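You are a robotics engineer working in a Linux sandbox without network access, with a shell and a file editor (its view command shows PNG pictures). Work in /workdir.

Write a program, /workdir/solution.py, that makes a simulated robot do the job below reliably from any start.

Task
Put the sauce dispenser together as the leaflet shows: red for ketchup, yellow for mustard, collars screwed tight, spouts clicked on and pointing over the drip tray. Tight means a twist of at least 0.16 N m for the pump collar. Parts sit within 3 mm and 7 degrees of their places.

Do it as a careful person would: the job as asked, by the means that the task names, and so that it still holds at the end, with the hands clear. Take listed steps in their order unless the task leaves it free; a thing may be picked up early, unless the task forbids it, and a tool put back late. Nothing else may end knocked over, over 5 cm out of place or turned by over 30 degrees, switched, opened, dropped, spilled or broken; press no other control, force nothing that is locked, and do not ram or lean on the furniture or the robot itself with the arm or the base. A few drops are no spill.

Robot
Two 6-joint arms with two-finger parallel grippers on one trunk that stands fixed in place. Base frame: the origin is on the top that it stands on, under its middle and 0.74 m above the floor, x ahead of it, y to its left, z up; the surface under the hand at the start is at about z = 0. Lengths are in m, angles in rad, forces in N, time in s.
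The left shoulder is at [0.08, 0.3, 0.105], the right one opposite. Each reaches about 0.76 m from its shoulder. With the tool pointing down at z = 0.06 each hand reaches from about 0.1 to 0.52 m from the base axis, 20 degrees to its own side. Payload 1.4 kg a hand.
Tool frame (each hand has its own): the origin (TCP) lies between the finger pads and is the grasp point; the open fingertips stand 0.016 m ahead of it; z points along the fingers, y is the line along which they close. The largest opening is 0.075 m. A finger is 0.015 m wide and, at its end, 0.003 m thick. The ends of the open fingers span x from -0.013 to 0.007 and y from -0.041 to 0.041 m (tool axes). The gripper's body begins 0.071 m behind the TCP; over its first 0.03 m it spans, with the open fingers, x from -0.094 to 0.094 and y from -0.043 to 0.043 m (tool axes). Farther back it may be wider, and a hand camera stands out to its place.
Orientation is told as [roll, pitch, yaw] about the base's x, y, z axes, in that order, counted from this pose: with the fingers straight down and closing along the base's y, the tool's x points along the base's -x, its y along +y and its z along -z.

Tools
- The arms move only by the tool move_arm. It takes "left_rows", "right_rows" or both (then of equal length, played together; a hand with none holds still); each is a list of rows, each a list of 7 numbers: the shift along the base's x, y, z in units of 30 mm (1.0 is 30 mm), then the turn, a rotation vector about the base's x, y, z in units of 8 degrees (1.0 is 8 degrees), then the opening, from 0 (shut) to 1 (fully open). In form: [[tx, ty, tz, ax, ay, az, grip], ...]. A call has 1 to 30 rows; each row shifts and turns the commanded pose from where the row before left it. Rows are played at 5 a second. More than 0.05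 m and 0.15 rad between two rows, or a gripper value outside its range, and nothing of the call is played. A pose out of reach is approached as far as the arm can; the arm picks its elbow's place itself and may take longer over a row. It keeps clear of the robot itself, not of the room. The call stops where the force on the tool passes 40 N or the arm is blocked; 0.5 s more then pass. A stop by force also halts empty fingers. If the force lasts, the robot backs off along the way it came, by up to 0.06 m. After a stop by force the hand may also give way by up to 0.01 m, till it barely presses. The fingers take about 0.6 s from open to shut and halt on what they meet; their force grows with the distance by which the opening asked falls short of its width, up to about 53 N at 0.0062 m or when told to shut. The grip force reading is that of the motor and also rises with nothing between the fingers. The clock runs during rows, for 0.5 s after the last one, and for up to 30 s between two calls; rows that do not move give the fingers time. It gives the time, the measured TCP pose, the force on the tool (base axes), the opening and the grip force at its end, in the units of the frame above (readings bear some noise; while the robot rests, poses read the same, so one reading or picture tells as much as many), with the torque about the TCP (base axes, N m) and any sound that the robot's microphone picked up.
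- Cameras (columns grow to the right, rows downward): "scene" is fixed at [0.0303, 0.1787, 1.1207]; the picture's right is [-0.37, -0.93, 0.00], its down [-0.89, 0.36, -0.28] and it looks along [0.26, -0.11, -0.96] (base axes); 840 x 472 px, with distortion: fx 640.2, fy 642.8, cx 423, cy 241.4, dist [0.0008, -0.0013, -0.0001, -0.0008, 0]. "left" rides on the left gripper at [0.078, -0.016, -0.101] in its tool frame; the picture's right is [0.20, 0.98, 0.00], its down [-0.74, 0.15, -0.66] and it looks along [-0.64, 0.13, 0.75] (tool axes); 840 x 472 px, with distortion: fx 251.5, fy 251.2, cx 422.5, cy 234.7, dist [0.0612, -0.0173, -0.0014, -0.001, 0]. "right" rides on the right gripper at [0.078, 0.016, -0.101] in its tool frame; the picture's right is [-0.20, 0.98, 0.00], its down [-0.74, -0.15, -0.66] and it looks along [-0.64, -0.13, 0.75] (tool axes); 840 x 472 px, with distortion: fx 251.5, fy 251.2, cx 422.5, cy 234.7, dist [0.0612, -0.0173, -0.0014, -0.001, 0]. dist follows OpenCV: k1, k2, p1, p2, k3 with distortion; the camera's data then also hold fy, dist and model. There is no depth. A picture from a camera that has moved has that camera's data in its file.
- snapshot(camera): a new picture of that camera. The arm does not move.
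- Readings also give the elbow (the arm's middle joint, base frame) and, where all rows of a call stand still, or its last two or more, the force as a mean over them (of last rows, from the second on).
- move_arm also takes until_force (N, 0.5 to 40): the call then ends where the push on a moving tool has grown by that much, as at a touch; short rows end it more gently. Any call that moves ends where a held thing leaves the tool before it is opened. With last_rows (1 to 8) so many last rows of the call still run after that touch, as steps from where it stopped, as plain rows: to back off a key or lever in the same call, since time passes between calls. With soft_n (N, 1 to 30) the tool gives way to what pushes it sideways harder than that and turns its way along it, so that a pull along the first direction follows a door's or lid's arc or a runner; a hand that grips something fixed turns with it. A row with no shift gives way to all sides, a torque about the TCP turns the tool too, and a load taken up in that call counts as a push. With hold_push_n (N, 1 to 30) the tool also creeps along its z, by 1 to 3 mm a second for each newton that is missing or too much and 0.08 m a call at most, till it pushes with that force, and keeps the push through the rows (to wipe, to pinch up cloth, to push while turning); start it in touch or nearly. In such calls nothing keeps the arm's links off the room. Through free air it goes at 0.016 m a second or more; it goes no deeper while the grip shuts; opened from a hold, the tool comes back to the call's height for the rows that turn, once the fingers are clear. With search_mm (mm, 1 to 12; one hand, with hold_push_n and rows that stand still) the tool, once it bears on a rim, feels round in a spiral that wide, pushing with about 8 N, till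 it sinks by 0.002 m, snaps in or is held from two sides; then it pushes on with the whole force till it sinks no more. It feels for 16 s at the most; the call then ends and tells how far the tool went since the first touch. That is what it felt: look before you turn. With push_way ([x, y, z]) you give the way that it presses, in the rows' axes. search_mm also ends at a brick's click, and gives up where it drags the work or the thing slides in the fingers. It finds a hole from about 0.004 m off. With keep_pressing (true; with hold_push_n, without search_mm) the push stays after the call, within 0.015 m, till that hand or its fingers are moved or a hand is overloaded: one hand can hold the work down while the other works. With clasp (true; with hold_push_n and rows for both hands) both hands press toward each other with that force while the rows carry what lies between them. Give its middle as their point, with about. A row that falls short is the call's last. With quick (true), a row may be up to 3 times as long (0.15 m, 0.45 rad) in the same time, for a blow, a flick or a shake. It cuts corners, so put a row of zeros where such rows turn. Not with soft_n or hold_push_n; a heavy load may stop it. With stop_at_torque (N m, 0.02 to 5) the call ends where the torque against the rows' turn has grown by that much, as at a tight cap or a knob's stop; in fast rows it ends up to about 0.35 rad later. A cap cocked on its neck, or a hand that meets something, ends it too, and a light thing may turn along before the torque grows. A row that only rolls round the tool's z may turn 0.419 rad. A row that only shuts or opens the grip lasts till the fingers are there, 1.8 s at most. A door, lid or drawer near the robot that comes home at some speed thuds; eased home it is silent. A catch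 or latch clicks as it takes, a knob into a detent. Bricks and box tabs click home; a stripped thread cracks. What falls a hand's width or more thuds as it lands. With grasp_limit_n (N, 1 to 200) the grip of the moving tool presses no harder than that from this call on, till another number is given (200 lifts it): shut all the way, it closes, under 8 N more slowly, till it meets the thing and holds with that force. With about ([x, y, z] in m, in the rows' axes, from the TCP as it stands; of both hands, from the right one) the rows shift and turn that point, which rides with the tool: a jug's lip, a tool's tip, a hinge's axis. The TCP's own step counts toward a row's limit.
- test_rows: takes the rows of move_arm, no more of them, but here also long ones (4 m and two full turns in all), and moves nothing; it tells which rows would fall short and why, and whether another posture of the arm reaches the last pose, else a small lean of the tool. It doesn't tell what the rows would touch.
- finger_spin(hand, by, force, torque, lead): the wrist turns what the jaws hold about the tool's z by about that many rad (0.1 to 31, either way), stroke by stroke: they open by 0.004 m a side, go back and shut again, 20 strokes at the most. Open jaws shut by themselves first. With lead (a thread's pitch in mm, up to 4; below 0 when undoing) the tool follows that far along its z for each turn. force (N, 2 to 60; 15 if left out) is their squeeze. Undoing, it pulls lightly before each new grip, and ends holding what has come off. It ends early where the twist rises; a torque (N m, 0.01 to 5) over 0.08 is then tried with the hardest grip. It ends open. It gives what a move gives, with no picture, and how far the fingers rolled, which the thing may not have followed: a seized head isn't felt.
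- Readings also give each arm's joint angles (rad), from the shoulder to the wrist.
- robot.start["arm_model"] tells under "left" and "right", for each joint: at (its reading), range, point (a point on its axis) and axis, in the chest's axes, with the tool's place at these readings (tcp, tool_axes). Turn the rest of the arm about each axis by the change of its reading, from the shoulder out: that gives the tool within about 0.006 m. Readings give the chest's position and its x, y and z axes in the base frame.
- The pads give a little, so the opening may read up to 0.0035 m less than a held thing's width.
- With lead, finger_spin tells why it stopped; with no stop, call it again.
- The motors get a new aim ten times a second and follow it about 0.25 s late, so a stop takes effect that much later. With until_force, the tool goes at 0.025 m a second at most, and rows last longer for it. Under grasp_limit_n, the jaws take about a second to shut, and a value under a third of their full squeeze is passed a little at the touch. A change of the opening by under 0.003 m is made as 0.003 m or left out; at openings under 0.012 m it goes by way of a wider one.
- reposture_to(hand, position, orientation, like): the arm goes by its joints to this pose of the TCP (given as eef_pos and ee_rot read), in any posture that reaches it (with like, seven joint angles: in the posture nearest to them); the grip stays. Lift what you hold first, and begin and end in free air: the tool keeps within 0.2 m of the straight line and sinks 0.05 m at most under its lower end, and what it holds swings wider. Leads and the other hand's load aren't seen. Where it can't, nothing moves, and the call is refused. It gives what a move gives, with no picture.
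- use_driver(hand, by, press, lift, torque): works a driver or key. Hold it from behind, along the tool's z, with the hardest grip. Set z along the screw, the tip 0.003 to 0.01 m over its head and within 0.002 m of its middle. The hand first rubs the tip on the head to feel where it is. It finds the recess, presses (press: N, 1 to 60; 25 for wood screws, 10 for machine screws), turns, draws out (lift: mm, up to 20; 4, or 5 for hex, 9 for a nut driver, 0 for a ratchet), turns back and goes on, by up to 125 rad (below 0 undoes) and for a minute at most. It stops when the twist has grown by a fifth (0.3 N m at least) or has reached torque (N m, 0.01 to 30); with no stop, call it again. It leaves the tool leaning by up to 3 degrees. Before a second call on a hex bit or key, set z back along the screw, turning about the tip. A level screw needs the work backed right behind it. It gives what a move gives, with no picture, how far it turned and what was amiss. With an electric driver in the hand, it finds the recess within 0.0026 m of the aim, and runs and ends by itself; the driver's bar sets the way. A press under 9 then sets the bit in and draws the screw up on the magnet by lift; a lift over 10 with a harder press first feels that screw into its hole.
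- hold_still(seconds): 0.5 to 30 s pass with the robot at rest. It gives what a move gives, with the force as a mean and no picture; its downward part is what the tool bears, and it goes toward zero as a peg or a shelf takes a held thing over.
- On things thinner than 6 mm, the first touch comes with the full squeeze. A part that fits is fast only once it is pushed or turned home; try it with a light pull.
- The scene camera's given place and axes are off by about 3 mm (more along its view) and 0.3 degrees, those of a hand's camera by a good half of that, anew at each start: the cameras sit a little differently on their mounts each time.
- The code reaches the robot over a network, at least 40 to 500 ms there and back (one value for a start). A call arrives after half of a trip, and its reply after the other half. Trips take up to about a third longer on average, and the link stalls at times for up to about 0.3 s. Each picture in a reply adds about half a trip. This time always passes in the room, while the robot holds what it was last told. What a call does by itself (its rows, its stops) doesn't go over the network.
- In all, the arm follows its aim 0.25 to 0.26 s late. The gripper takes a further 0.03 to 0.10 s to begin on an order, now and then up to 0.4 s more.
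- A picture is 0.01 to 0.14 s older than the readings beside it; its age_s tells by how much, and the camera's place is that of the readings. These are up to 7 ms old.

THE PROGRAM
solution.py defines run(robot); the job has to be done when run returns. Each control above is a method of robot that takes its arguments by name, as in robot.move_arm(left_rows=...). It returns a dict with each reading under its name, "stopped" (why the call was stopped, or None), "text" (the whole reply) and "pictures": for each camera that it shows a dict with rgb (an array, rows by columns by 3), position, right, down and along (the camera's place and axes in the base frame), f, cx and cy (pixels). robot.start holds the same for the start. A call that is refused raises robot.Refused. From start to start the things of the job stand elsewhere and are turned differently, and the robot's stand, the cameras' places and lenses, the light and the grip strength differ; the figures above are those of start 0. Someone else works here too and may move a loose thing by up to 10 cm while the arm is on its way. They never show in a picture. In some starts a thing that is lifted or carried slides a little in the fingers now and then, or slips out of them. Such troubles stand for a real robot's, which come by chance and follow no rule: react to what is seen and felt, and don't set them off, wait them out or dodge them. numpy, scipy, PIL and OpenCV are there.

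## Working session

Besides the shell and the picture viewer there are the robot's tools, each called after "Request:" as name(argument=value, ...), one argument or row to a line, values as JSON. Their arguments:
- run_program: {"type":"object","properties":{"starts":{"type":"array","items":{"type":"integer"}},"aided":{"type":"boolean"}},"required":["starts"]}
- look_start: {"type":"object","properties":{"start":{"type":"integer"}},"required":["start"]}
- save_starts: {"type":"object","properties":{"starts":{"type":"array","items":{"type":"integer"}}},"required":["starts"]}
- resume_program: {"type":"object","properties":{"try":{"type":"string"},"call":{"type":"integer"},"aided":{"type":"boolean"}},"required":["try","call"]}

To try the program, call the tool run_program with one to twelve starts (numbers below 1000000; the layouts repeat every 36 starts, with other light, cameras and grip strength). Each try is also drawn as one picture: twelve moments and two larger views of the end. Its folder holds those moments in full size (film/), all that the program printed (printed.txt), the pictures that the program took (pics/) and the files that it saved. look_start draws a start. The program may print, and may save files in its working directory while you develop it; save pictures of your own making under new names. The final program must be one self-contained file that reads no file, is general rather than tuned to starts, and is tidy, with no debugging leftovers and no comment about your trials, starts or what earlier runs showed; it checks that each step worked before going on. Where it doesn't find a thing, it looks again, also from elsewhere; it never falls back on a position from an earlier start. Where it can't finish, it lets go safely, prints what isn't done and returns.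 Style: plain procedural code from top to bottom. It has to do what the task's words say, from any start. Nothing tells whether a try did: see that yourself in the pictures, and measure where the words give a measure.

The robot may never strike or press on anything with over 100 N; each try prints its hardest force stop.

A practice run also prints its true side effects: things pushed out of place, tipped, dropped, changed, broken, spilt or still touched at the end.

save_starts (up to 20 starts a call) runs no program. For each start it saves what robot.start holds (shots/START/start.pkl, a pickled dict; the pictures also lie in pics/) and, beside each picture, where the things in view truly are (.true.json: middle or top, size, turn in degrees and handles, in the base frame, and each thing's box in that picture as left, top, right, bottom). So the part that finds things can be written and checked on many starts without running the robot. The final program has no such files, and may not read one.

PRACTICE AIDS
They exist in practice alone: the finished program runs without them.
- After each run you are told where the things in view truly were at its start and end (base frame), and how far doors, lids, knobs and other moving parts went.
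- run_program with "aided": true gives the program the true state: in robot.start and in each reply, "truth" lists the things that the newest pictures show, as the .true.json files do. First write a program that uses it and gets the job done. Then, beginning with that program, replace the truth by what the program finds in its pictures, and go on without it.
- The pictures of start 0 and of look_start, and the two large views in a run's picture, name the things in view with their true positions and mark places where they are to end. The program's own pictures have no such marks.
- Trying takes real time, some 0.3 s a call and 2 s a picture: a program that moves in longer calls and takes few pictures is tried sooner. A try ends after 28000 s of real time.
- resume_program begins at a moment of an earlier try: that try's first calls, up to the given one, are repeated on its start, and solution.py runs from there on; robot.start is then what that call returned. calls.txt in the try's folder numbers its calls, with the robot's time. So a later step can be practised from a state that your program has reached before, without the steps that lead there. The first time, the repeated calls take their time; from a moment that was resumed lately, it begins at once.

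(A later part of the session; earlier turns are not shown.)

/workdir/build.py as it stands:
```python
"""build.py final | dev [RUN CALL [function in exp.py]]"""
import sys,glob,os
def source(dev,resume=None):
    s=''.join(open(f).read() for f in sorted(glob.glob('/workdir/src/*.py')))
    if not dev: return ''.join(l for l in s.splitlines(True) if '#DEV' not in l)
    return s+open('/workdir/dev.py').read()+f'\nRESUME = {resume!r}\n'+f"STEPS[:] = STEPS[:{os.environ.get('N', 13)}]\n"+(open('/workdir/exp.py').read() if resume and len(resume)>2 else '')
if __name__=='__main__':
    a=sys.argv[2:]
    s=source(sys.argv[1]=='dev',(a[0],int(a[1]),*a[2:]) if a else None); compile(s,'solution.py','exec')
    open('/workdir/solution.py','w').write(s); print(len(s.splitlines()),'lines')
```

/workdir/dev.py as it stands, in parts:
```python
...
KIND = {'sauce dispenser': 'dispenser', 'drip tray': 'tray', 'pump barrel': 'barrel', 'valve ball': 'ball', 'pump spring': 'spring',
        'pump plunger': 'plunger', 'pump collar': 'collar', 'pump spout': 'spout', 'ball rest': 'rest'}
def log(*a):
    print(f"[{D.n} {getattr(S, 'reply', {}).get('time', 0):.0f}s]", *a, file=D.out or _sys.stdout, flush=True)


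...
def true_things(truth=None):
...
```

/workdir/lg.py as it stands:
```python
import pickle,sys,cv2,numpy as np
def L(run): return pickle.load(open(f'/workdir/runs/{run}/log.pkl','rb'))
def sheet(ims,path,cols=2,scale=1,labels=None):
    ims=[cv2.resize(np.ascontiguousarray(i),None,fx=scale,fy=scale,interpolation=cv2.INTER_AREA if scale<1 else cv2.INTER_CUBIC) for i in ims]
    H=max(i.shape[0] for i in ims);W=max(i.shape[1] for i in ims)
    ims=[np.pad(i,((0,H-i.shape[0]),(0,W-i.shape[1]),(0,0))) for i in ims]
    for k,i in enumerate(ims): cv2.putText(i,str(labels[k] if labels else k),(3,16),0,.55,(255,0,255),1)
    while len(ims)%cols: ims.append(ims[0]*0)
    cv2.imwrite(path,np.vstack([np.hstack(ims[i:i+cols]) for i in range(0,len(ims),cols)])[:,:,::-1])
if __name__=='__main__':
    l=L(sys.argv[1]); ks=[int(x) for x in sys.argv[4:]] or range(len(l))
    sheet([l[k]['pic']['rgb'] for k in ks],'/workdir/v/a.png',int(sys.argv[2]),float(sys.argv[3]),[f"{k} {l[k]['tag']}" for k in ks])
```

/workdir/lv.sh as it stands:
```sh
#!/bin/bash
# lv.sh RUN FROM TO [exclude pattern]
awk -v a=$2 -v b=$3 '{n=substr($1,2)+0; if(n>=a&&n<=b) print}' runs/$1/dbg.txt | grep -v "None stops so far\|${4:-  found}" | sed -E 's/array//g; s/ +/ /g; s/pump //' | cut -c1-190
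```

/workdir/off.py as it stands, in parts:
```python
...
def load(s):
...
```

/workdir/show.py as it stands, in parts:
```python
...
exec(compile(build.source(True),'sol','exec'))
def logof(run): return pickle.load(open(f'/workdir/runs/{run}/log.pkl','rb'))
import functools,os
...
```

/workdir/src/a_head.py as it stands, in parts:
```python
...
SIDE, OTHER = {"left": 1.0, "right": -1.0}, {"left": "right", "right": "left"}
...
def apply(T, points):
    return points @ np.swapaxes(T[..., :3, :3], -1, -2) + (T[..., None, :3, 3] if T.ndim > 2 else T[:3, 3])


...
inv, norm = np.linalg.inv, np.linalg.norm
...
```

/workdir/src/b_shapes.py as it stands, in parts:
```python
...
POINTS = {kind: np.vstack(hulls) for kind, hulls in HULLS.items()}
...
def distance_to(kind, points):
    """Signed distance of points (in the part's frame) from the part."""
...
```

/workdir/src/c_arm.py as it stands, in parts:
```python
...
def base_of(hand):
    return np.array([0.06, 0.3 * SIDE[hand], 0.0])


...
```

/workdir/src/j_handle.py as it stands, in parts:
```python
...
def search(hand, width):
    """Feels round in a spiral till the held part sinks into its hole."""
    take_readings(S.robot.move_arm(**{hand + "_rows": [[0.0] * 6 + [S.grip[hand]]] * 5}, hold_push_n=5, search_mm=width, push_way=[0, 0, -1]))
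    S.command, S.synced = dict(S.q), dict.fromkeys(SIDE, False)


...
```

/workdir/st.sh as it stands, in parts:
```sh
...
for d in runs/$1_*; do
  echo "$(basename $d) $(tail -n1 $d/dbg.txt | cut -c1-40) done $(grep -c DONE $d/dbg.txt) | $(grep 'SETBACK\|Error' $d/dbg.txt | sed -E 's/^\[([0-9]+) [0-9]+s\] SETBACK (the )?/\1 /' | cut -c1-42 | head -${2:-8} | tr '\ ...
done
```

```bash
cd /workdir && ./lv.sh 029_start53 70 420 "  found\|MAP\|calibration\|refit\|NOTE" | cut -c1-170 | head -110
```

```text
[70 138s] {'left': (([-0.5 , -0.19, -0.24, -1.55, 1.03, 1.01]), ([-6.9, 0.6, 0.1, -0.2, 1.8, 0.4])), 'right': (([ 0.22, -0.18, -0.31, -4.55, 0.75, 2.59]), ([-18.2, -0.9, 
[71 138s] PICK tray left 2.5 tilt 21 21 at [0.54 0.235] to [0.307 0.03 0.005] 
[75 160s] loose tray 0.66 0.7 [-0.624 -0.959 0. ] err [-1.3 -0.2 1.3 0.2]
[78 164s] loose tray 0.62 0.7 [ 0.547 -2.453 0. ] err [-0.8 -2.7 1.3 0.3]
[80 166s] miss [-0.04 0.635 -1.025]
[83 169s] lifted 1.9 held 0.39 0.61 [ 0.005 -0.417 0.112 0.524 1.277 0.169] err [-0.4 -2.4 0.9 -0.1]
[97 193s] slid? 0.58 0.71 [-0.196 0.533 0.435 0.363 -0.32 0.287]
[100 195s] lined 3 7 1.0 bear 0.62 [-0.241 -2.504 -0.98 -0.116 -0.146 -0.233] held 0.68 0.63 [-0.247 0.236 0.067 0.044 -0.327 0.162] rel (([0. , 0.6, 1.4]), 2)
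[106 201s] touch [42.0, 39.9, 39.8, 39.3] [-6.3 5.9 12.4] (([-0.3, 0.5, 1.8]), 0) ('drip tray', [0.302, 0.023, 0.022], -90.0, 0, [0.011, 0.034])
[108 205s] slid [-7. 6. 19.4] 0 [-5.6 6.7 17.1] [-0.3 0.4 0. ] [1.5, -0.9, -0.1]
[110 210s] slid [-7. -4. 19.4] 1 [-4.6 -2.3 17.8] [11.5 -3.7 0.3] [1.5, -0.6, 0.1]
[112 213s] slid [-7. -4. 4.4] 1 [-3.1 -0.7 5.6] [11.4 -3.3 0.6] [0.3, 0.2, 2.8]
[114 217s] slid [-7. 9. 6.1] 1 [-3.8 4.5 6.8] [13.2 -3.4 0.5] [0.8, 0.7, -0.1]
[116 220s] slid [9. 9. 6.1] 1 [3.7 3.6 5.5] [13.3 -4.8 -0.4] [2.2, -1.7, -5.3]
[118 225s] slid [ 8. 10. 5.6] 0.5 [3.9 4.4 6.6] [ 7.4 -3. 0. ] [0.8, -0.9, -0.2]
[120 229s] slid [7. 9. 4.6] 0 [3.6 4.9 7.7] [ 1.2 -1.1 0.1] [-0.5, 0.3, -0.2]
[124 232s] touch [35.9, 35.7] [2.7 4.5 7.1] (([-3.6, 0.8, 2.7]), 3) ('drip tray', [0.304, 0.033, 0.019], -90.0, 3, [0.004, 0.033])
[126 234s] slid? 0.43 0.56 [ 0.224 -0.501 0.928 -0.422 -0.618 0.005]
[146 253s] slid? 0.53 0.66 [-0.369 0.165 -0.232 0.254 0.205 0.185]
[148 255s] slid? 0.5 0.77 [-0.848 1.611 -1.284 3.097 0.063 -0.534]
[163 270s] lined 7 26 2.7 bear 0.67 [-2.921 0.596 -0.05 -0.102 0.159 -0.693] held 0.80 0.78 [ 0.097 0.018 -0.184 0.084 -0.28 -0.031] rel (([-0.8, -1.2, 1.5]), 2)
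[169 275s] touch [46.2, 43.6, 43.5, 42.7] [-7.5 3.9 19.5] (([-1.7, -1.1, 1.3]), 2) ('drip tray', [0.303, 0.024, 0.026], -91.0, 2, [0.011, 0.04])
[171 278s] slid [-7. 6. 26.5] 0 [-6.5 7.1 26.4] [-0.1 0.4 0.3] [0.5, -0.7, 0.0]
[173 283s] slid [-11. -6. 26.5] 1 [-8.1 -2.8 23.7] [11.3 -3.5 0.5] [1.3, -0.9, -0.7]
[175 287s] slid [-11. -6. 11.5] 1 [-9.2 -4.6 10.5] [11.7 -3.5 0.6] [1.2, -0.5, -0.1]
[177 290s] slid [-11. 9. 11.] 1 [-8.3 4.5 11. ] [12.9 -3.5 0.2] [0.4, 0.0, -0.2]
[179 294s] slid [ 9. 9. 11.] 1 [ 9.4 10.9 11.2] [12.1 -4.2 0.6] [-0.3, -0.2, -0.4]
[181 298s] slid [ 8. 10. 10.5] 0.5 [ 9. 11.2 11.7] [ 6.2 -2. 0.4] [-1.1, 0.6, 0.2]
[183 302s] slid [7. 9. 9.5] 0 [ 8.4 11.1 11.9] [0. 0.2 0.5] [0.4, -0.8, 1.0]
[187 305s] touch [37.9, 37.8] [ 9.3 10.1 11.8] (([-1.9, -0.7, 1.6]), 1) ('drip tray', [0.298, 0.041, 0.022], -90.0, 1, [0.011, 0.034])
[190 308s] seated 0.72 [-4.985 1.111 -1.008 -2.767 -0.286 -0.499] bear 0.72 [-2.516 0.442 -0.546 -0.291 0.198 -0.823] ('drip tray', [0.298, 0.041, 0.022], -90.0, 0, [0.01
[190 308s] SETBACK the tray isn't in its place
[191 308s] PICK tray right 2.38 tilt 9 12 at [0.302 0.031] to [0.307 0.03 0.005] 
[196 323s] loose tray 0.67 0.67 [-2.628 -2.03 1.575] err [ 0.8 -10.7 -5.2 -1.1]
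[200 328s] loose tray 0.63 0.63 [-1.094 -1.135 0.586] err [ 0.3 -11.8 -4.6 -0.8]
[202 330s] miss [-0.205 0.369 -1.238]
[205 333s] lifted 1.9 held 0.30 0.70 [-0.04 -1.996 0.48 2.429 -2.297 -1.051] err [ 0.3 -14.4 -2.4 -1.5]
[210 338s] slid? 0.37 0.5 [-0.189 0.298 0.211 0.016 0.133 -0.009]
[210 338s] slid? 0.5 0.54 [-0.297 -0.019 0.342 -0.029 0.384 -0.02 ]
[212 339s] slid? 0.38 0.56 [-0.57 6.114 1.382 0.125 -0.299 0.442]
[223 349s] lined 3 9 1.1 bear 0.73 [-2.743 3.482 -0.05 0.232 -0.039 -0.751] held 0.68 0.68 [-0.044 0.035 -0.107 -0.129 0.185 0.027] rel (([ 1. , -10.8, -1.1]), 2)
[229 355s] touch [44.6, 39.6, 38.6, 36.8] [-6.5 7.2 13. ] (([ 0.9, -10.2, -0.9]), 2) ('drip tray', [0.297, 0.048, 0.023], -90.0, 2, [0.011, 0.035])
[231 358s] slid [-7. 6. 20.] 0 [-4.6 7.4 16. ] [-0.5 -0.9 -0.1] [0.9, 1.0, -0.5]
[233 363s] slid [-7. -4. 20.] 1 [-5.7 -2.1 17.9] [11.4 3.5 -0.4] [1.4, 1.9, -0.3]
[235 367s] slid [-7. -4. 5.] 1 [-4.5 -1.8 5.4] [11.5 3.7 -0.5] [-1.1, -0.3, -1.0]
[237 370s] slid [-7. 9. 5.9] 1 [-5.5 2. 2.9] [12.9 3.5 -0.6] [1.9, -0.8, -0.6]
[239 374s] slid [9. 9. 5.9] 1 [4. 1.8 5.7] [13.5 4.6 -0.4] [1.6, 1.4, -0.4]
[241 378s] slid [ 8. 10. 5.4] 0.5 [4.8 7. 6.8] [ 7. 3. -0.3] [-0.5, -0.5, -0.8]
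[243 383s] slid [7. 9. 4.4] 0 [-0.1 5.6 9.5] [1.3 2. 0.3] [-0.7, -1.0, 0.7]
[247 386s] touch [37.2, 37.0] [-1.2 5.9 9.2] (([-0.5, -9.3, 2.3]), 1) ('drip tray', [0.299, 0.041, 0.023], -90.0, 1, [0.011, 0.036])
[249 388s] slid? 0.34 0.67 [ 0.335 -8.604 -2.814 -1.528 0.622 -0.394]
[251 390s] slid? 0.41 0.7 [ 0.902 -10.298 -0.874 -2.887 -0.801 -0.479]
[255 394s] slid? 0.49 0.67 [-0.551 1.741 1.084 -1.531 0.336 0.236]
[260 398s] slid? 0.32 0.49 [-0.549 0.43 0.509 0.693 0.645 -0.484]
[266 404s] slid? 0.51 0.64 [-0.05 -0.069 0.23 -0.173 0.022 -0.349]
[276 413s] slid? 0.42 0.54 [ 0.122 0.285 -0.1 -0.057 -0.292 0.094]
[282 419s] slid? 0.38 0.52 [-0.378 0.132 0.295 0.418 0.607 -0.534]
[287 423s] slid? 0.37 0.51 [-0.842 0.157 0.257 0.504 1.214 -0.44 ]
[291 428s] lined 7 31 1.7 bear 0.70 [-3.918 3.821 -0.112 0.233 0.007 -0.584] held 0.37 0.51 [-0.461 0.097 0.53 0.504 1.214 -0.44 ] rel (([ 1.7, -24.3, 0.1]), 1)
[300 436s] touch [45.9, 43.5, 41.5, 39.4, 37.1, 36.4, 36.3] [-6.7 6.3 14.5] (([ 1.3, -25.1, -0.1]), 1) ('drip tray', [0.298, 0.063, 0.023], -87.0, 1, [0.011, 0.035])
[302 440s] slid [-7. 6. 21.5] 0 [-4.2 8.5 17.9] [-0.8 -0.9 -0. ] [0.9, 0.7, -1.6]
[304 445s] slid [-11. -6. 21.5] 1 [-6.9 -3.8 18.4] [11.2 2.8 -0.4] [-0.1, 0.5, -0.8]
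[306 449s] slid [-11. -6. 6.5] 1 [-8.6 -4.8 7.7] [11.7 3.6 -0.5] [0.2, 0.2, -0.7]
[308 452s] slid [-11. 9. 8.2] 1 [-8.7 4.4 6.8] [12.5 3.4 -0.6] [1.9, 1.4, -0.9]
[310 456s] slid [9. 9. 8.2] 1 [6.9 4.8 8.9] [13. 4.1 -0.4] [1.4, 1.2, -0.3]
[312 460s] slid [ 8. 10. 7.7] 0.5 [6.8 4.3 8.9] [ 7.5 2.2 -0.1] [0.0, -1.1, -1.2]
[314 465s] slid [7. 9. 6.7] 0 [ 6.1 4.4 11. ] [ 1.4 0.4 -0.1] [-1.5, -1.1, 1.5]
[318 468s] touch [36.0, 35.9] [ 5.7 4. 11. ] (([ 2. , -25.9, -0.6]), 3) ('drip tray', [0.299, 0.051, 0.025], -87.0, 3, [0.01, 0.04])
[320 470s] slid? 0.28 0.54 [-0.345 -0.761 0.146 -0.254 0.314 -0.52 ]
[322 471s] slid? 0.34 0.63 [ 1.027 -4.867 -1.43 2.455 -1.289 -0.12 ]
[327 477s] slid? 0.37 0.65 [ 1.52 1.858 0.264 -5.602 -3.588 -0.453]
[332 482s] slid? 0.41 0.53 [-0.04 0.01 0.009 -0.257 -0.648 0.572]
[363 512s] lined 7 32 2.1 bear 0.75 [-4.013 2.548 0.645 0.158 0.292 -0.913] held 0.45 0.55 [ 0.227 1.244 -0.907 1.966 -0.118 0.8 ] rel (([ 2.8, -27.6, -3.3]), 6)
[373 521s] touch [46.8, 44.5, 42.3, 40.0, 37.6, 36.2, 36.1, 36.0] [-7. 6.8 14.2] (([ 2.7, -26.6, -2.3]), 6) ('drip tray', [0.296, 0.065, 0.023], -87.0, 6, [0.007, 0.04])
[375 525s] slid [-7. 6. 21.2] 0 [-5.6 6.7 18.4] [-0. -0.8 0. ] [0.9, 2.1, 0.2]
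[377 530s] slid [-4. -2. 21.2] 1 [-2. 0.1 17.6] [11.3 3.3 -0.4] [0.3, 0.9, -1.1]
[379 533s] slid [-4. -2. 6.2] 1 [-2.4 -0.4 6.4] [11.6 3.7 -0.5] [0.0, -1.4, 0.2]
[381 537s] slid [-4. 9. 6.9] 1 [-2.4 3.1 5.3] [12.9 3.4 -0.7] [1.6, -0.6, -0.7]
[383 540s] slid [9. 9. 6.9] 1 [8.2 3.6 7.9] [13.3 3.8 -0.3] [-0.4, -0.7, -1.2]
[385 545s] slid [ 8. 10. 6.4] 0.5 [7.6 2.7 7.4] [ 8.1 2.1 -0.4] [-1.4, 0.4, -1.4]
[387 549s] slid [7. 9. 5.4] 0 [7.2 1.3 7.1] [ 2.3 -0.2 -0.3] [0.1, -0.7, 0.2]
[391 552s] touch [32.8, 32.6] [6.5 0.4 6.6] (([ 2.8, -26.7, -4.6]), 5) ('drip tray', [0.302, 0.051, 0.024], -87.0, 5, [0.004, 0.043])
[394 556s] seated 0.78 [ 1.518 -6.869 -4.956 1.787 0.297 0.841] bear 0.71 [-2.421 3.552 0.245 0.418 0.192 -0.977] ('drip tray', [0.306, 0.051, 0.019], -90.0, 2, [0.004, 0
[394 556s] SETBACK the tray isn't in its place
[395 556s] PICK tray left 2.74 tilt 2 0 at [0.308 0.024] to [0.307 0.03 0.005] 
[400 570s] loose tray 0.66 0.66 [-1.412 0.344 -1.054] err [ 1.2 -27.6 -8.8 0.1]
[403 574s] loose tray 0.57 0.57 [-0.054 -0.069 0.304] err [ 1.1 -27.8 -8.5 0. ]
[406 577s] miss [-0.578 0.516 -0.934]
[409 580s] lifted 2.2 held 0.20 0.55 [ 0.045 0.118 0.529 0.27 -1.843 0.096] err [ -0. -27.4 -7. -0. ]
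[414 585s] slid? 0.41 0.53 [ 1.73 -1.605 2.214 0.041 -2.721 -0.264]
```

```bash
cd /workdir && python3 show.py 029_start53 | tr ' ' '\n' | grep -v survey | head -40 | tr '\n' ' '; python3 show.py 029_start53 190 196 205 291 -g 1.4
```

```text
9:scene 14:scene 75:loose 78:loose 83:held 86:high 100:hover 106:slid 124:slid 159:hover 169:slid 187:slid 190:seated 196:loose 200:loose 205:held 207:high 223:hover 229:slid 247:slid 287:hover 300:slid 318:slid 359:hover 373:slid 391:slid 394:seated 400:loose 403:loose 409:held 411:high 446:hover 453:slid 471:slid 489:hover 498:slid 516:slid 526:hover 533:slid 551:slid Traceback (most recent call last):
  File "/workdir/show.py", line 52, in <module>
    m=[m for m in lg['views'] if m['n']==n][-1]
      ~~~~~~~~~~~~~~~~~~~~~~~~~~~~~~~~~~~~~^^^^
IndexError: list index out of range
```

```bash
cd /workdir && python3 show.py 029_start53 190 196 205 287 -g 1.4
```

```text
(no output)
```

View /workdir/v/a.png

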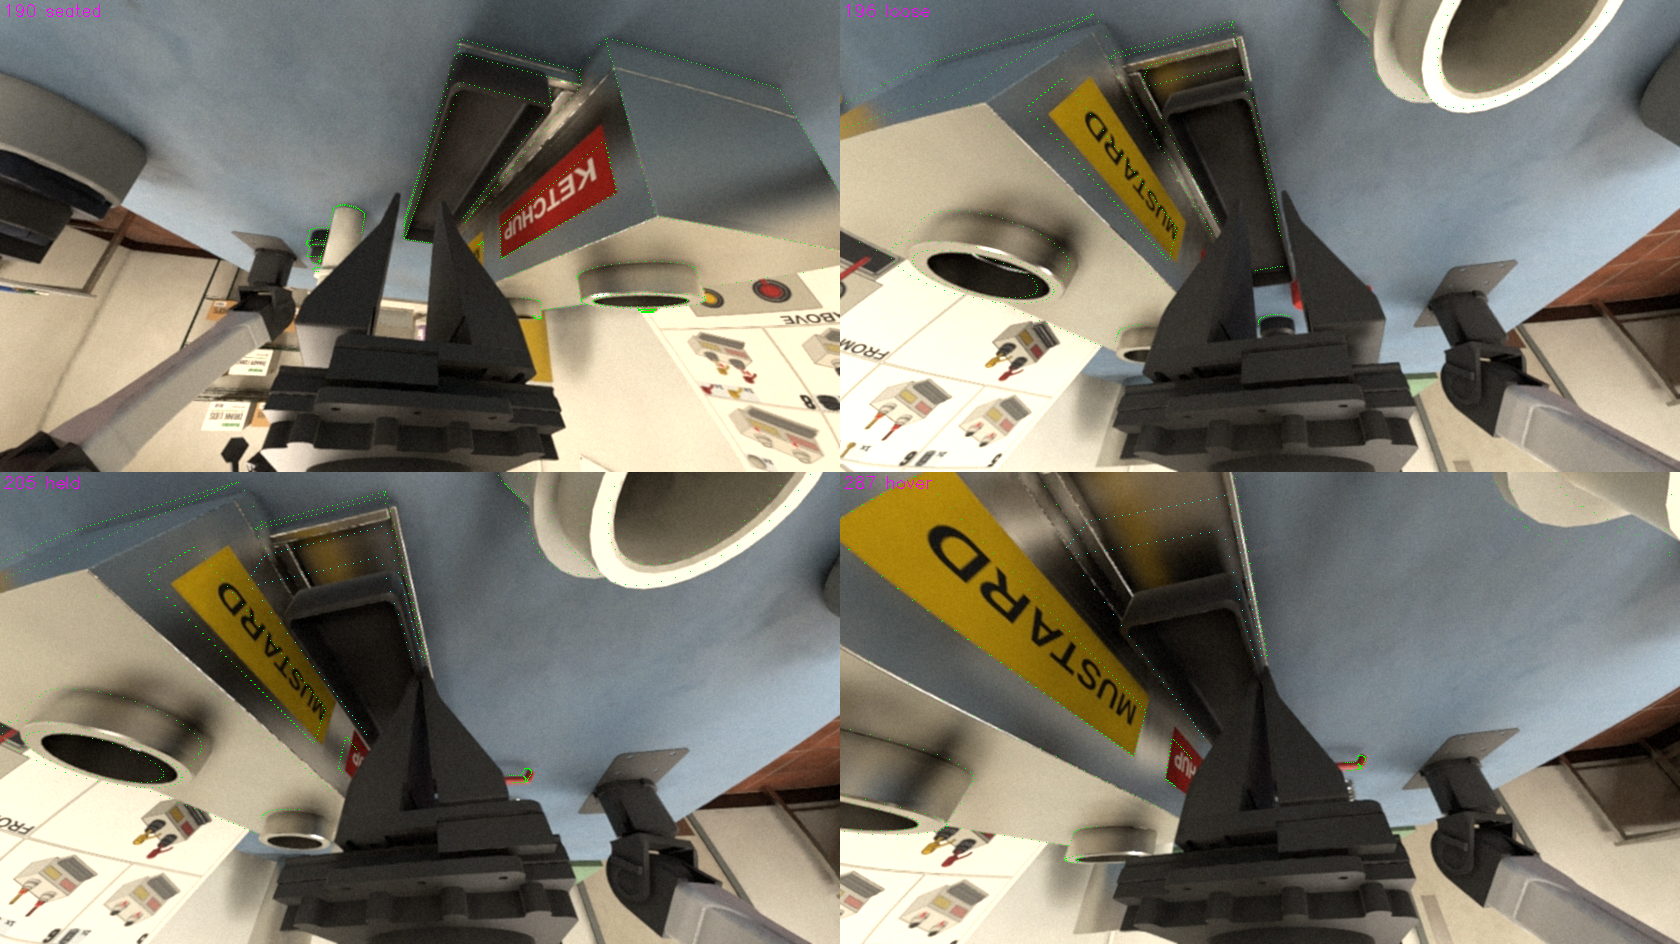

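```bash
cd /workdir && ./lv.sh 029_start20 156 340 "  found\|MAP\|calibration" | cut -c1-200 | tail -28; ./lv.sh 029_start50 575 636 "MAP" | cut -c1-200; python3 - <<'EOF'
from show import *
lg=logof('029_start50')
print([ (m['n'],m['tag']) for m in lg['views'] if m['n']>575])
for t in lg['views'][-1]['truth']:
    if 'collar' in t['name']: print(t)
lg=logof('029_start20')
print([ (m['n'],m['tag']) for m in lg['views'] if 200<m['n']<340])
EOF
```

```text
[161 285s] loose barrel 0.71 0.7 [-6.048 -0.304 0. ] err [-7.1 -0.5 -0.5]
[164 288s] loose barrel 0.57 0.77 [ 0.955 -0.574 0. ] err [-6.1 -1.1 -0.5]
[166 291s] miss [ 0.946 -0.684 -0.293]
[169 294s] slid? 0.86 0.91 [ 0.174 0.066 -0.229 0.208 0.224 -0.005]
[169 294s] lifted 34.2 held 0.68 0.86 [ 0.981 -0.967 -0.186 0.183 0.48 -0.004] err [-5.7 -0.5 -0.3]
[172 302s] high bear 0.84 [-0.292 0.402 -0.619 0.25 -0.125 -0.296] held 0.85 0.85 [ 0.378 0.265 -0.228 -0.13 0.138 -0.001] rel (([ 0.4, -0.6, 0.5]), 2) aim [0. 0. 0.]
[180 309s] refit dispenser [0.5 0.82 0.59 0.7 ]
[188 316s] lined 3 9 0.8 bear 0.83 [-2.448 1.277 -0.885 0.217 -0.055 0.065] held 0.83 0.83 [ 0.407 0.312 -0.218 -0.181 0.194 -0.009] rel (([0. , 0.1, 0.7]), 2)
[193 322s] sunk True [206.6, 202.0, 201.5, 196.9] [-0.821 -0.607 -7.319] [-0.631 0.284 -7.319]
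[197 328s] lowered [-0.823 -1.389 -1.823] [1.6, 2.7, 1.7]
[200 331s] seated 0.82 [-0.134 0.388 0.097 -0.176 -0.004 0. ] bear 0.81 [-3.702 1.714 -0.656 0.196 0.126 0.029] ('barrel', [0.406, 0.105, 0.078], -57.0, 0, [0.029, 0.126])
[200 331s] DONE barrel yellow
[201 331s] PICK ball left 2.2 tilt 36 21 at [ 0.484 -0.112] to [0.405 0.224 0.129] 
[206 345s] loose ball 0.57 0.66 [0.565 0.131 0. ] err [-1. 0. -0.5]
[210 350s] loose ball 0.59 0.53 [-0.084 -0.031 0. ] err [-1.1 -0. -0.5]
[217 357s] miss [-0.827 0.147 1.16 ]
[218 360s] SETBACK the fingers missed the ball
[299 515s] PICK ball right 2.33 tilt 21 51 at [ 0.542 -0.257] to [0.405 0.224 0.129] 
[303 526s] loose ball 0.26 0.41 [-5.3 -0.11 0. ] err [-6.3 -0.1 -0.5]
[312 537s] touched [24.6, 16.9, 16.7, 15.6] -1.5 slack 1.0
[313 537s] loose ball 0.6 0.34 [-4.547 -0.888 0. ] err [-10.8 -1. -0.5]
[314 538s] miss [-0.223 0.462 1.197]
[316 542s] lifted 17.4 held 0.83 0.83 [ 0.407 0.312 -0.218 -0.181 0.194 -0.009] err [-12.9 -1.9 26.7]
[319 550s] refit dispenser [0.6 0.78 0.61 0.68 0.53 0.78 0.53 0.46 0.49]
[330 560s] lined 2 6 0.8 bear 0.71 [-3.78 2.971 0.944 0.247 0.238 -0.418] held 0.83 0.83 [ 0.407 0.312 -0.218 -0.181 0.194 -0.009] rel (([-4.1, -4.5, 1.5]), 31)
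[333 568s] refit dispenser [0.27 0.59 0.52 0.51 0.47 0.44 0.41 0.42 0.29]
[333 568s] mouth 0.28 bear 0.59 [-8.409 -1.209 1.694 0.149 0.15 1.222]
[333 568s] SETBACK the ball didn't drop into the barrel
[575 964s] PICK collar right 1.25 tilt 27 27 at [ 0.398 -0.305] to [ 0.391 -0.031 0.102] 
[580 976s] loose collar 0.56 0.71 [-0.849 -0.824 0. ] err [-1.4 -1.7 0. ]
[584 982s] loose collar 0.54 0.67 [-0.043 0.113 0. ] err [-1.5 -1.6 0. ]
[587 986s] miss [-0.681 0.351 1.384]
[590 989s] lifted 48.1 held 0.53 0.77 [ 0.076 -0.806 0.147 -0.1 0.761 0.005] err [-1.8 -1.4 -0.7]
[591 989s] NOTE move_arm stopped in row 5 (right hand): the held thing left the tool; the commanded pose is now the measured one stopped in row 5 (right hand): the held thing left the tool; 
[591 992s] SETBACK the collar slipped out of the fingers
[635 1070s] found collar None [0.97] [ 0.442 -0.387] err [ 7.1 -4. 8.9]
[635 1070s] SETBACK no hand can reach the collar
[636 1070s] SETBACK no hand can reach the collar
[(580, 'loose'), (584, 'loose'), (590, 'held'), (599, 'scene'), (604, 'scene'), (609, 'again'), (612, 'again'), (615, 'again'), (620, 'around'), (625, 'around'), (630, 'around'), (635, 'around')]
{'name': 'pump collar', 'centre': [0.39, 0.09, 0.112], 'size': [0.058, 0.058, 0.04], 'yaw': 84.0, 'tilt': 0, 'foot_top_z': [0.092, 0.132]}
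{'name': 'pump collar', 'centre': [0.455, -0.383, 0.02], 'size': [0.058, 0.058, 0.04], 'yaw': -156.0, 'tilt': 180, 'foot_top_z': [0.0, 0.04]}
[(206, 'loose'), (210, 'loose'), (225, 'scene'), (230, 'scene'), (233, 'again'), (236, 'again'), (239, 'again'), (244, 'around'), (249, 'around'), (254, 'around'), (259, 'around'), (264, 'around'), (269, 'around'), (274, 'around'), (279, 'around'), (284, 'around'), (289, 'around'), (294, 'around'), (299, 'around'), (303, 'loose'), (313, 'loose'), (319, 'high'), (330, 'hover'), (333, 'seated')]
```

```bash
cd /workdir && python3 show.py 029_start20 210 233 236 319 330 333 -g 1.3; python3 - <<'EOF'
from show import *
lg=logof('029_start20')
for n in list(range(210,221))+list(range(319,334)):
    c=[c for c in lg['calls'] if isinstance(c[2],dict)][n]
    h='left' if n<300 else 'right'
    r=c[2]
    d=[ (t['name'][:6],t['centre'],t['yaw']) for t in r.get('truth') or [] if 'disp' in t['name'] or 'valve' in t['name']]
    print(n,c[0],r.get(h+'_eef_pos'),r.get(h+'_force'),r.get(h+'_opening'),d)
EOF
```

```text
210 snapshot None None None [('sauce ', [0.375, 0.164, 0.052], -89.0), ('valve ', [0.486, -0.112, 0.024], 86.0), ('valve ', [0.543, -0.257, 0.01], 0.0)]
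211 move_arm [0.4802, -0.1211, 0.0528] [0.9, -1.0, 0.7] 0.0406 [('sauce ', [0.375, 0.164, 0.052], -89.0), ('valve ', [0.486, -0.112, 0.024], 86.0), ('valve ', [0.543, -0.257, 0.01], 0.0)]
212 move_arm [0.48, -0.1191, 0.0506] [3.3, -3.8, 0.6] 0.0406 [('sauce ', [0.375, 0.164, 0.052], -89.0), ('valve ', [0.486, -0.112, 0.024], 86.0), ('valve ', [0.543, -0.257, 0.01], 0.0)]
213 move_arm [0.4793, -0.1183, 0.0487] [1.8, -2.9, 0.5] 0.0406 [('sauce ', [0.375, 0.164, 0.052], -89.0), ('valve ', [0.486, -0.112, 0.024], 86.0), ('valve ', [0.543, -0.257, 0.01], 0.0)]
214 reposture_to [0.4792, -0.1183, 0.0486] [0.2, 0.0, -0.2] 0.0406 [('sauce ', [0.375, 0.164, 0.052], -89.0), ('valve ', [0.486, -0.112, 0.024], 86.0), ('valve ', [0.543, -0.257, 0.01], 0.0)]
215 move_arm [0.4817, -0.1205, 0.0505] [1.0, -2.1, 0.6] 0.0406 [('sauce ', [0.375, 0.164, 0.052], -89.0), ('valve ', [0.486, -0.112, 0.024], 86.0), ('valve ', [0.543, -0.257, 0.01], 0.0)]
216 move_arm [0.4785, -0.117, 0.043] [-0.4, -0.1, 0.5] 0.0406 [('sauce ', [0.375, 0.164, 0.052], -89.0), ('valve ', [0.486, -0.112, 0.024], 86.0), ('valve ', [0.543, -0.257, 0.01], 0.0)]
217 move_arm [0.481, -0.1187, 0.0445] [2.8, -3.3, 1.2] 0.0406 [('sauce ', [0.375, 0.164, 0.052], -89.0), ('valve ', [0.486, -0.112, 0.024], 86.0), ('valve ', [0.543, -0.257, 0.01], 0.0)]
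218 move_arm [0.4809, -0.1186, 0.0445] [0.1, -0.6, 0.1] 0.0 [('sauce ', [0.375, 0.164, 0.052], -89.0), ('valve ', [0.523, -0.128, 0.01], 55.0), ('valve ', [0.543, -0.257, 0.01], 0.0)]
219 move_arm [0.4807, -0.1188, 0.0445] [0.5, 0.8, 0.1] 0.0414 [('sauce ', [0.375, 0.164, 0.052], -89.0), ('valve ', [0.523, -0.128, 0.01], 55.0), ('valve ', [0.543, -0.257, 0.01], 0.0)]
220 move_arm [0.4545, -0.1094, 0.0734] [1.5, -2.4, 0.2] 0.0414 [('sauce ', [0.375, 0.164, 0.052], -89.0), ('valve ', [0.523, -0.128, 0.01], 55.0), ('valve ', [0.543, -0.257, 0.01], 0.0)]
319 snapshot None None None [('sauce ', [0.375, 0.164, 0.052], -89.0), ('valve ', [0.523, -0.128, 0.01], 55.0), ('valve ', [0.406, 0.226, 0.153], 49.0)]
320 reposture_to [0.4074, 0.2075, 0.1559] [-1.7, -3.3, -2.3] 0.0174 [('sauce ', [0.375, 0.164, 0.052], -89.0), ('valve ', [0.523, -0.128, 0.01], 55.0), ('valve ', [0.406, 0.226, 0.153], 49.0)]
321 move_arm [0.4113, 0.2103, 0.1535] [-2.1, -1.6, -1.2] 0.0174 [('sauce ', [0.375, 0.164, 0.052], -89.0), ('valve ', [0.523, -0.128, 0.01], 55.0), ('valve ', [0.409, 0.229, 0.152], 48.0)]
322 snapshot None None None [('sauce ', [0.375, 0.164, 0.052], -89.0), ('valve ', [0.523, -0.128, 0.01], 55.0), ('valve ', [0.409, 0.229, 0.152], 48.0)]
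323 move_arm [0.4094, 0.2084, 0.1429] [0.5, 0.1, 0.5] 0.0174 [('sauce ', [0.375, 0.164, 0.052], -89.0), ('valve ', [0.523, -0.128, 0.01], 55.0), ('valve ', [0.408, 0.227, 0.14], 48.0)]
324 move_arm [0.4111, 0.2117, 0.1428] [-0.9, -2.1, -1.7] 0.0174 [('sauce ', [0.375, 0.164, 0.052], -89.0), ('valve ', [0.523, -0.128, 0.01], 55.0), ('valve ', [0.41, 0.23, 0.14], 49.0)]
325 move_arm [0.4096, 0.2097, 0.1381] [2.7, 5.3, 0.9] 0.0174 [('sauce ', [0.375, 0.164, 0.052], -89.0), ('valve ', [0.523, -0.128, 0.01], 55.0), ('valve ', [0.409, 0.228, 0.135], 49.0)]
326 move_arm [0.4112, 0.2108, 0.1338] [-0.8, -0.2, -0.7] 0.0174 [('sauce ', [0.375, 0.164, 0.052], -89.0), ('valve ', [0.523, -0.128, 0.01], 55.0), ('valve ', [0.41, 0.229, 0.13], 49.0)]
327 snapshot None None None [('sauce ', [0.375, 0.164, 0.052], -89.0), ('valve ', [0.523, -0.128, 0.01], 55.0), ('valve ', [0.41, 0.229, 0.13], 49.0)]
328 move_arm [0.4102, 0.2117, 0.1361] [-2.7, -4.5, -2.8] 0.0174 [('sauce ', [0.375, 0.164, 0.052], -89.0), ('valve ', [0.523, -0.128, 0.01], 55.0), ('valve ', [0.41, 0.229, 0.133], 48.0)]
329 move_arm [0.4105, 0.2114, 0.1363] [-1.0, -1.4, -1.8] 0.0174 [('sauce ', [0.375, 0.164, 0.052], -89.0), ('valve ', [0.523, -0.128, 0.01], 55.0), ('valve ', [0.41, 0.229, 0.133], 48.0)]
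330 snapshot None None None [('sauce ', [0.375, 0.164, 0.052], -89.0), ('valve ', [0.523, -0.128, 0.01], 55.0), ('valve ', [0.41, 0.229, 0.133], 48.0)]
331 move_arm [0.4105, 0.211, 0.1367] [0.1, 0.2, -1.3] 0.0224 [('sauce ', [0.375, 0.164, 0.052], -89.0), ('valve ', [0.523, -0.128, 0.01], 55.0), ('valve ', [0.406, 0.225, 0.043], 58.0)]
332 move_arm [0.4041, 0.2051, 0.1424] [10.2, 15.3, -1.1] 0.0224 [('sauce ', [0.371, 0.161, 0.052], -88.0), ('valve ', [0.523, -0.128, 0.01], 55.0), ('valve ', [0.4, 0.223, 0.048], 63.0)]
333 snapshot None None None [('sauce ', [0.371, 0.161, 0.052], -88.0), ('valve ', [0.523, -0.128, 0.01], 55.0), ('valve ', [0.4, 0.223, 0.048], 63.0)]
```

View /workdir/v/a.png

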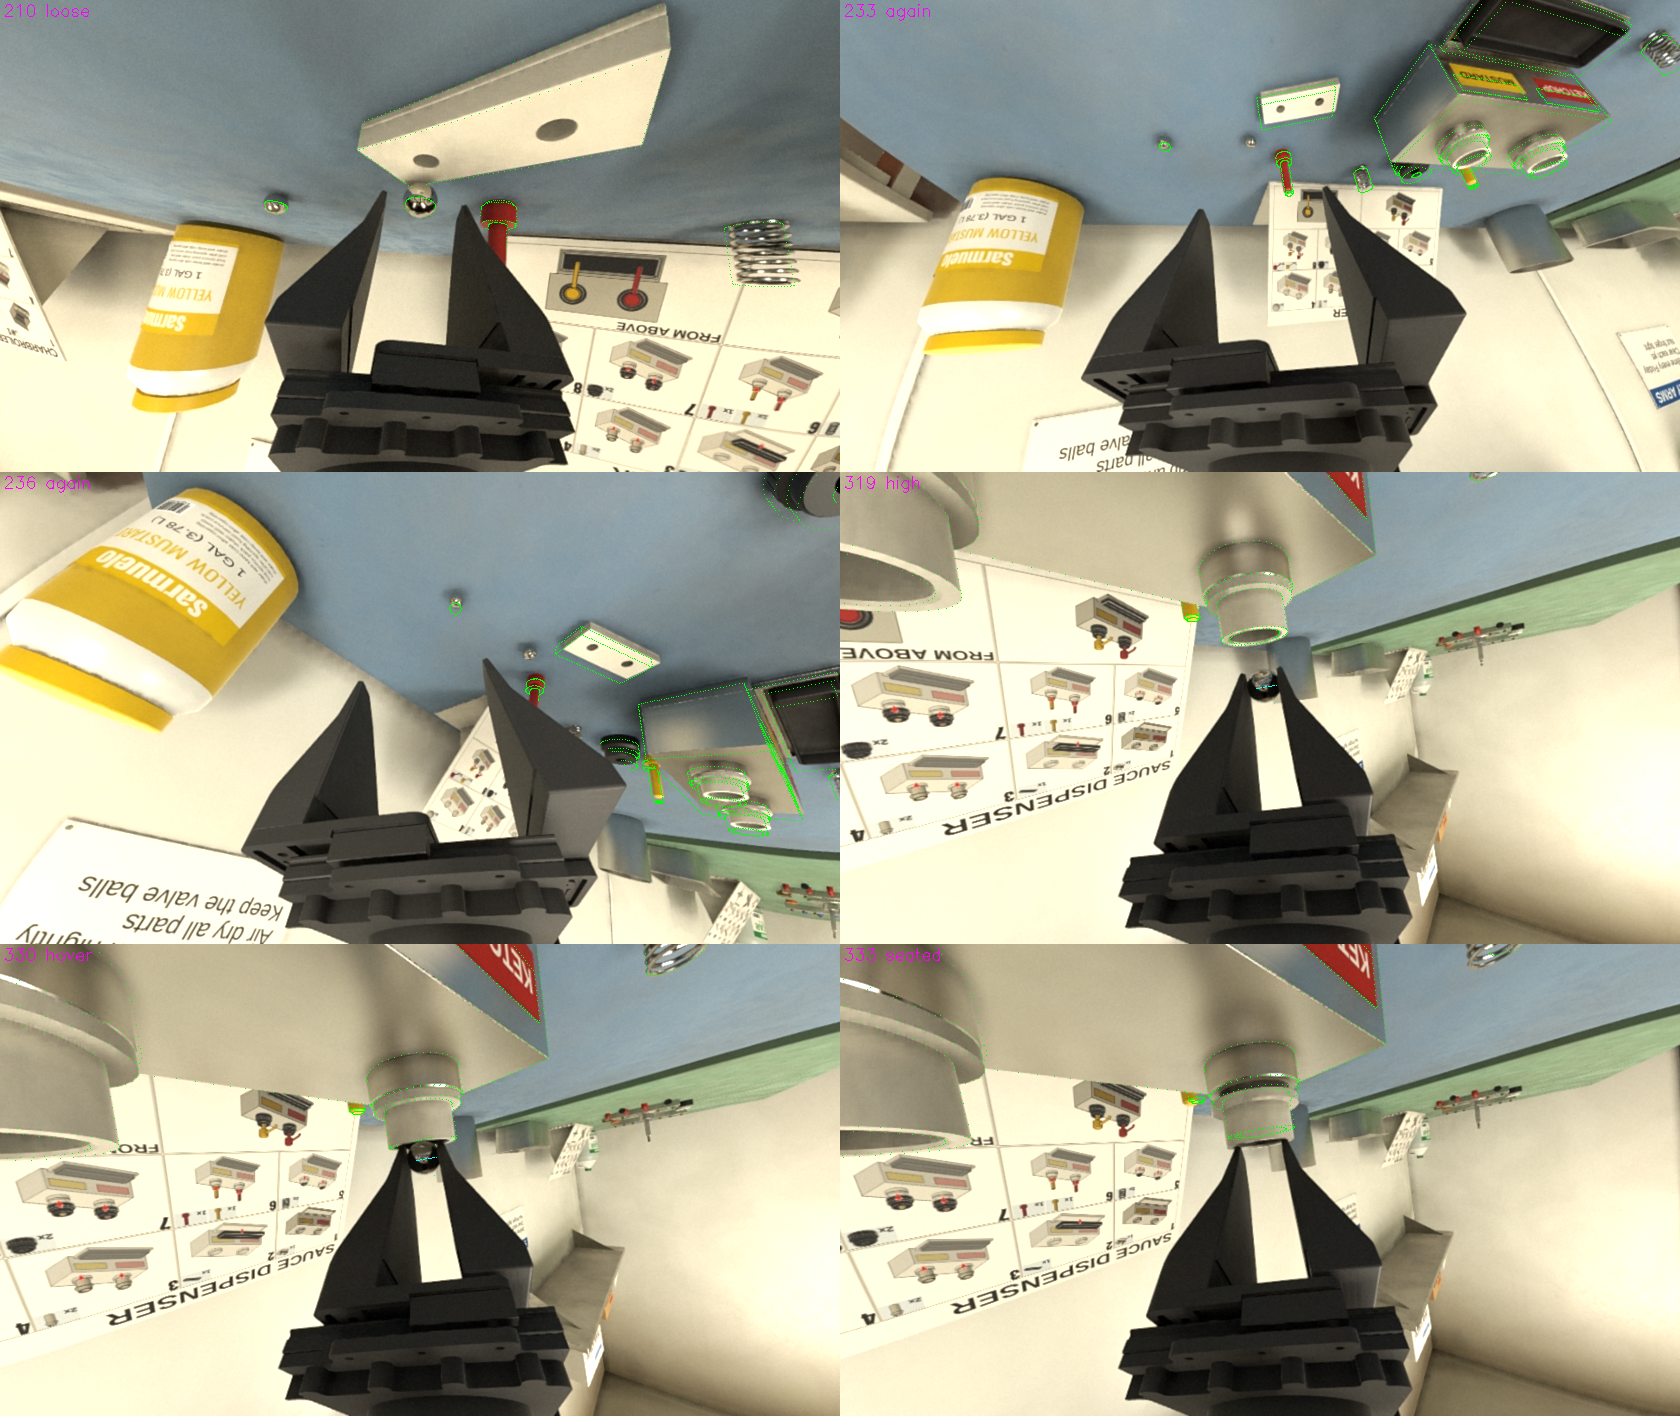

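```bash
cd /workdir && cat > t.py <<'EOF'
import glob,pickle,re,collections
import numpy as np
from show import *
res=collections.defaultdict(list)
for d in sorted(glob.glob('runs/0[12]*')):
    try: txt=open(d+'/dbg.txt').read(); lg=pickle.load(open(d+'/log.pkl','rb'))
    except Exception: continue
    calls=[c for c in lg['calls'] if isinstance(c[2],dict)]
    first=int(re.search(r'\[(\d+) ',txt).group(1)) if lg.get('first') else 0
    for m in re.finditer(r'\[(\d+) \d+s\] SETBACK the (\w+) slipped',txt):
        n,kind=int(m.group(1)),m.group(2)
        vs=[v for v in lg['views'] if v['n']>n and v['truth']][:4]
        seen=set()
        for v in vs:
            for t in v['truth']:
                if kind in t['name'] and 'rest' not in t['name']: seen.add((t['tilt'],round(t['centre'][2],3)))
        odd=[s for s in seen if s[0]>3 or (s[1]>0.05 and kind in('ball','tray'))]
        res[kind].append((d[5:].replace('_start','/'),odd or 'up'))
for k,v in res.items(): print(k,len(v),v)
EOF
python3 t.py
```

```text
spring 1 [('019/4', [(90, 0.013)])]
tray 5 [('021/6', 'up'), ('023/7', 'up'), ('026/18', 'up'), ('027/18', 'up'), ('028/30', 'up')]
barrel 2 [('021/9', [(86, 0.021)]), ('022/8', 'up')]
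collar 2 [('023/5', 'up'), ('029/50', [(180, 0.02)])]
spout 3 [('023/9', 'up'), ('026/7', 'up'), ('028/7', 'up')]
```

```bash
cd /workdir && cat t2.py; cat cp.py; cat > t.py <<'EOF'
import glob,pickle,re,collections
from show import *
for d in sorted(glob.glob('runs/02[3-9]*')):
    try: txt=open(d+'/dbg.txt').read(); lg=pickle.load(open(d+'/log.pkl','rb'))
    except Exception: continue
    if lg.get('first'): continue
    calls=[c for c in lg['calls'] if isinstance(c[2],dict) and c[2].get('truth')]
    for a,b in zip(calls,calls[1:]):
        if b[0]=='snapshot': continue
        A,B=a[2]['truth'],b[2]['truth']
        if [t['name'] for t in A]!=[t['name'] for t in B]: continue
        for s,t in zip(A,B):
            m=norm(np.subtract(s['centre'],t['centre'])[:2])
            if m>0.02 and abs(s['centre'][2]-t['centre'][2])<0.0015 and s['foot_top_z'][0]<0.002 and s['name'] in KIND:
                k=KIND[s['name']]
                tt=true_things(B); T=[x for x in tt if x[2] is t][0][1]
                g=sorted((distance_to(kk,apply(inv(TT)@T,POINTS[k])).min(),kk) for kk,TT,u in tt if u is not t)[0]
                print(d[5:],int(b[2]['time']),k,s['centre'][:2],'->',t['centre'][:2],round(m*1000),'yaw',s['yaw'],t['yaw'],'gap',round(g[0]*1000),g[1],'reach',round(min(norm(np.array(t['centre'])-base_of(h)) for h in SIDE),2))
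EOF
python3 t.py
```

```text
"""Plan feasibility for all layouts, from the true places."""
from t5 import *
import time
for s in [int(a) for a in sys.argv[1:]] or range(36):
    setup(s,'tray'); out=[]; t0=time.time()
    for kind in PARTS:
        for t,place in zip([t for t in S.things if t.kind==kind],['front'] if kind=='tray' else ['red','yellow']):
            p=plan_move([t],place)
            if p.cost>4 or not p.direct: out.append(f"{kind}@{t.T[0,3]:.2f},{t.T[1,3]:.2f} {p.cost:.1f} {'' if p.direct else 'via' if p.thing is t else 'clear '+p.thing.kind}")
        S.things=[t for t in S.things if t.kind!=kind]
    print(s,round(time.time()-t0),*out,sep='; ',flush=True)
from show import *
def at(run,n=None,upto=None):
    """State at checkpoint n (last if None), with readings of call upto."""
    lg=logof(run); pts=lg['points']; p=pts[-1] if n is None else [p for p in pts if p[0]==n][0]
    vars(S).update(p[2]); set_room(np.unpackbits(p[2]['room']).reshape(MAP_SIZE)>0)
    calls=[c for c in lg['calls'] if isinstance(c[2],dict)]
    n0=first_n(run); take_readings([c for c in calls[:(upto or p[0])-n0+1] if 'left_ee_rot' in c[2]][-1][2]); S.robot=None
    return lg,p[1]
def first_n(run):
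    lg=logof(run); calls=[c for c in lg['calls'] if isinstance(c[2],dict)]
    for i,c in enumerate(calls):
        if c[0]=='snapshot': return list(c[2]['pictures'].values())[0]['rgb']-i
def roomimg(sc=4):
    h=(S.room==0).sum(2); im=cv2.applyColorMap((h*7).astype(np.uint8),cv2.COLORMAP_JET)[:,:,::-1].copy(); im[h==0]=255
    im=cv2.resize(im[::-1,::-1],None,fx=sc,fy=sc,interpolation=0)
    px=lambda p:(int((0.9-p[1])/CELL*sc-sc/2),int((1.0-p[0])/CELL*sc-sc/2))
    for t in S.things:
        cv2.polylines(im,[cv2.convexHull(np.array([px(p) for p in apply(t.T,POINTS[t.kind])]))],True,(0,0,0),1)
    for hd in SIDE:
        c,r=arm_balls(hd,S.q[hd],hand_balls(hd,S.opening[hd]))
        for a,b in zip(c,r): cv2.circle(im,px(a),int(b/CELL*sc),(255,0,255),1)
    return im
def trace(run,hand,a,b):
    lg=logof(run); calls=[c for c in lg['calls'] if isinstance(c[2],dict)]; n0=first_n(run); q0=None
    for n in range(a,b+1):
        c=calls[n-n0]
        if hand+'_ee_rot' not in c[2]: print(n,c[0]); continue
        q=solve_joints(hand,read_pose(c[2],hand))
        print(n,c[0][:4],((q-q0)*1e3).round(0) if q0 is not None else q,np.round(np.multiply(c[2][hand+'_eef_pos'],1e3),1),c[2][hand+'_force'],c[2][hand+'_torque'],c[2]['stopped'] or ''); q0=q
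023_start17 1561 spout [0.223, -0.134] -> [0.25, -0.117] 32 yaw -154.0 -156.0 gap 41 dispenser reach 0.26
026_start3 407 ball [0.441, -0.086] -> [0.279, 0.063] 220 yaw -147.0 -110.0 gap 79 dispenser reach 0.32
026_start3 408 ball [0.279, 0.063] -> [0.195, 0.138] 113 yaw -110.0 -121.0 gap 125 dispenser reach 0.21
026_start3 410 ball [0.195, 0.138] -> [0.166, 0.164] 39 yaw -121.0 -156.0 gap 156 dispenser reach 0.17
029_start53 1586 spring [0.481, 0.028] -> [0.467, -0.036] 66 yaw 9.0 4.0 gap 17 dispenser reach 0.49
```

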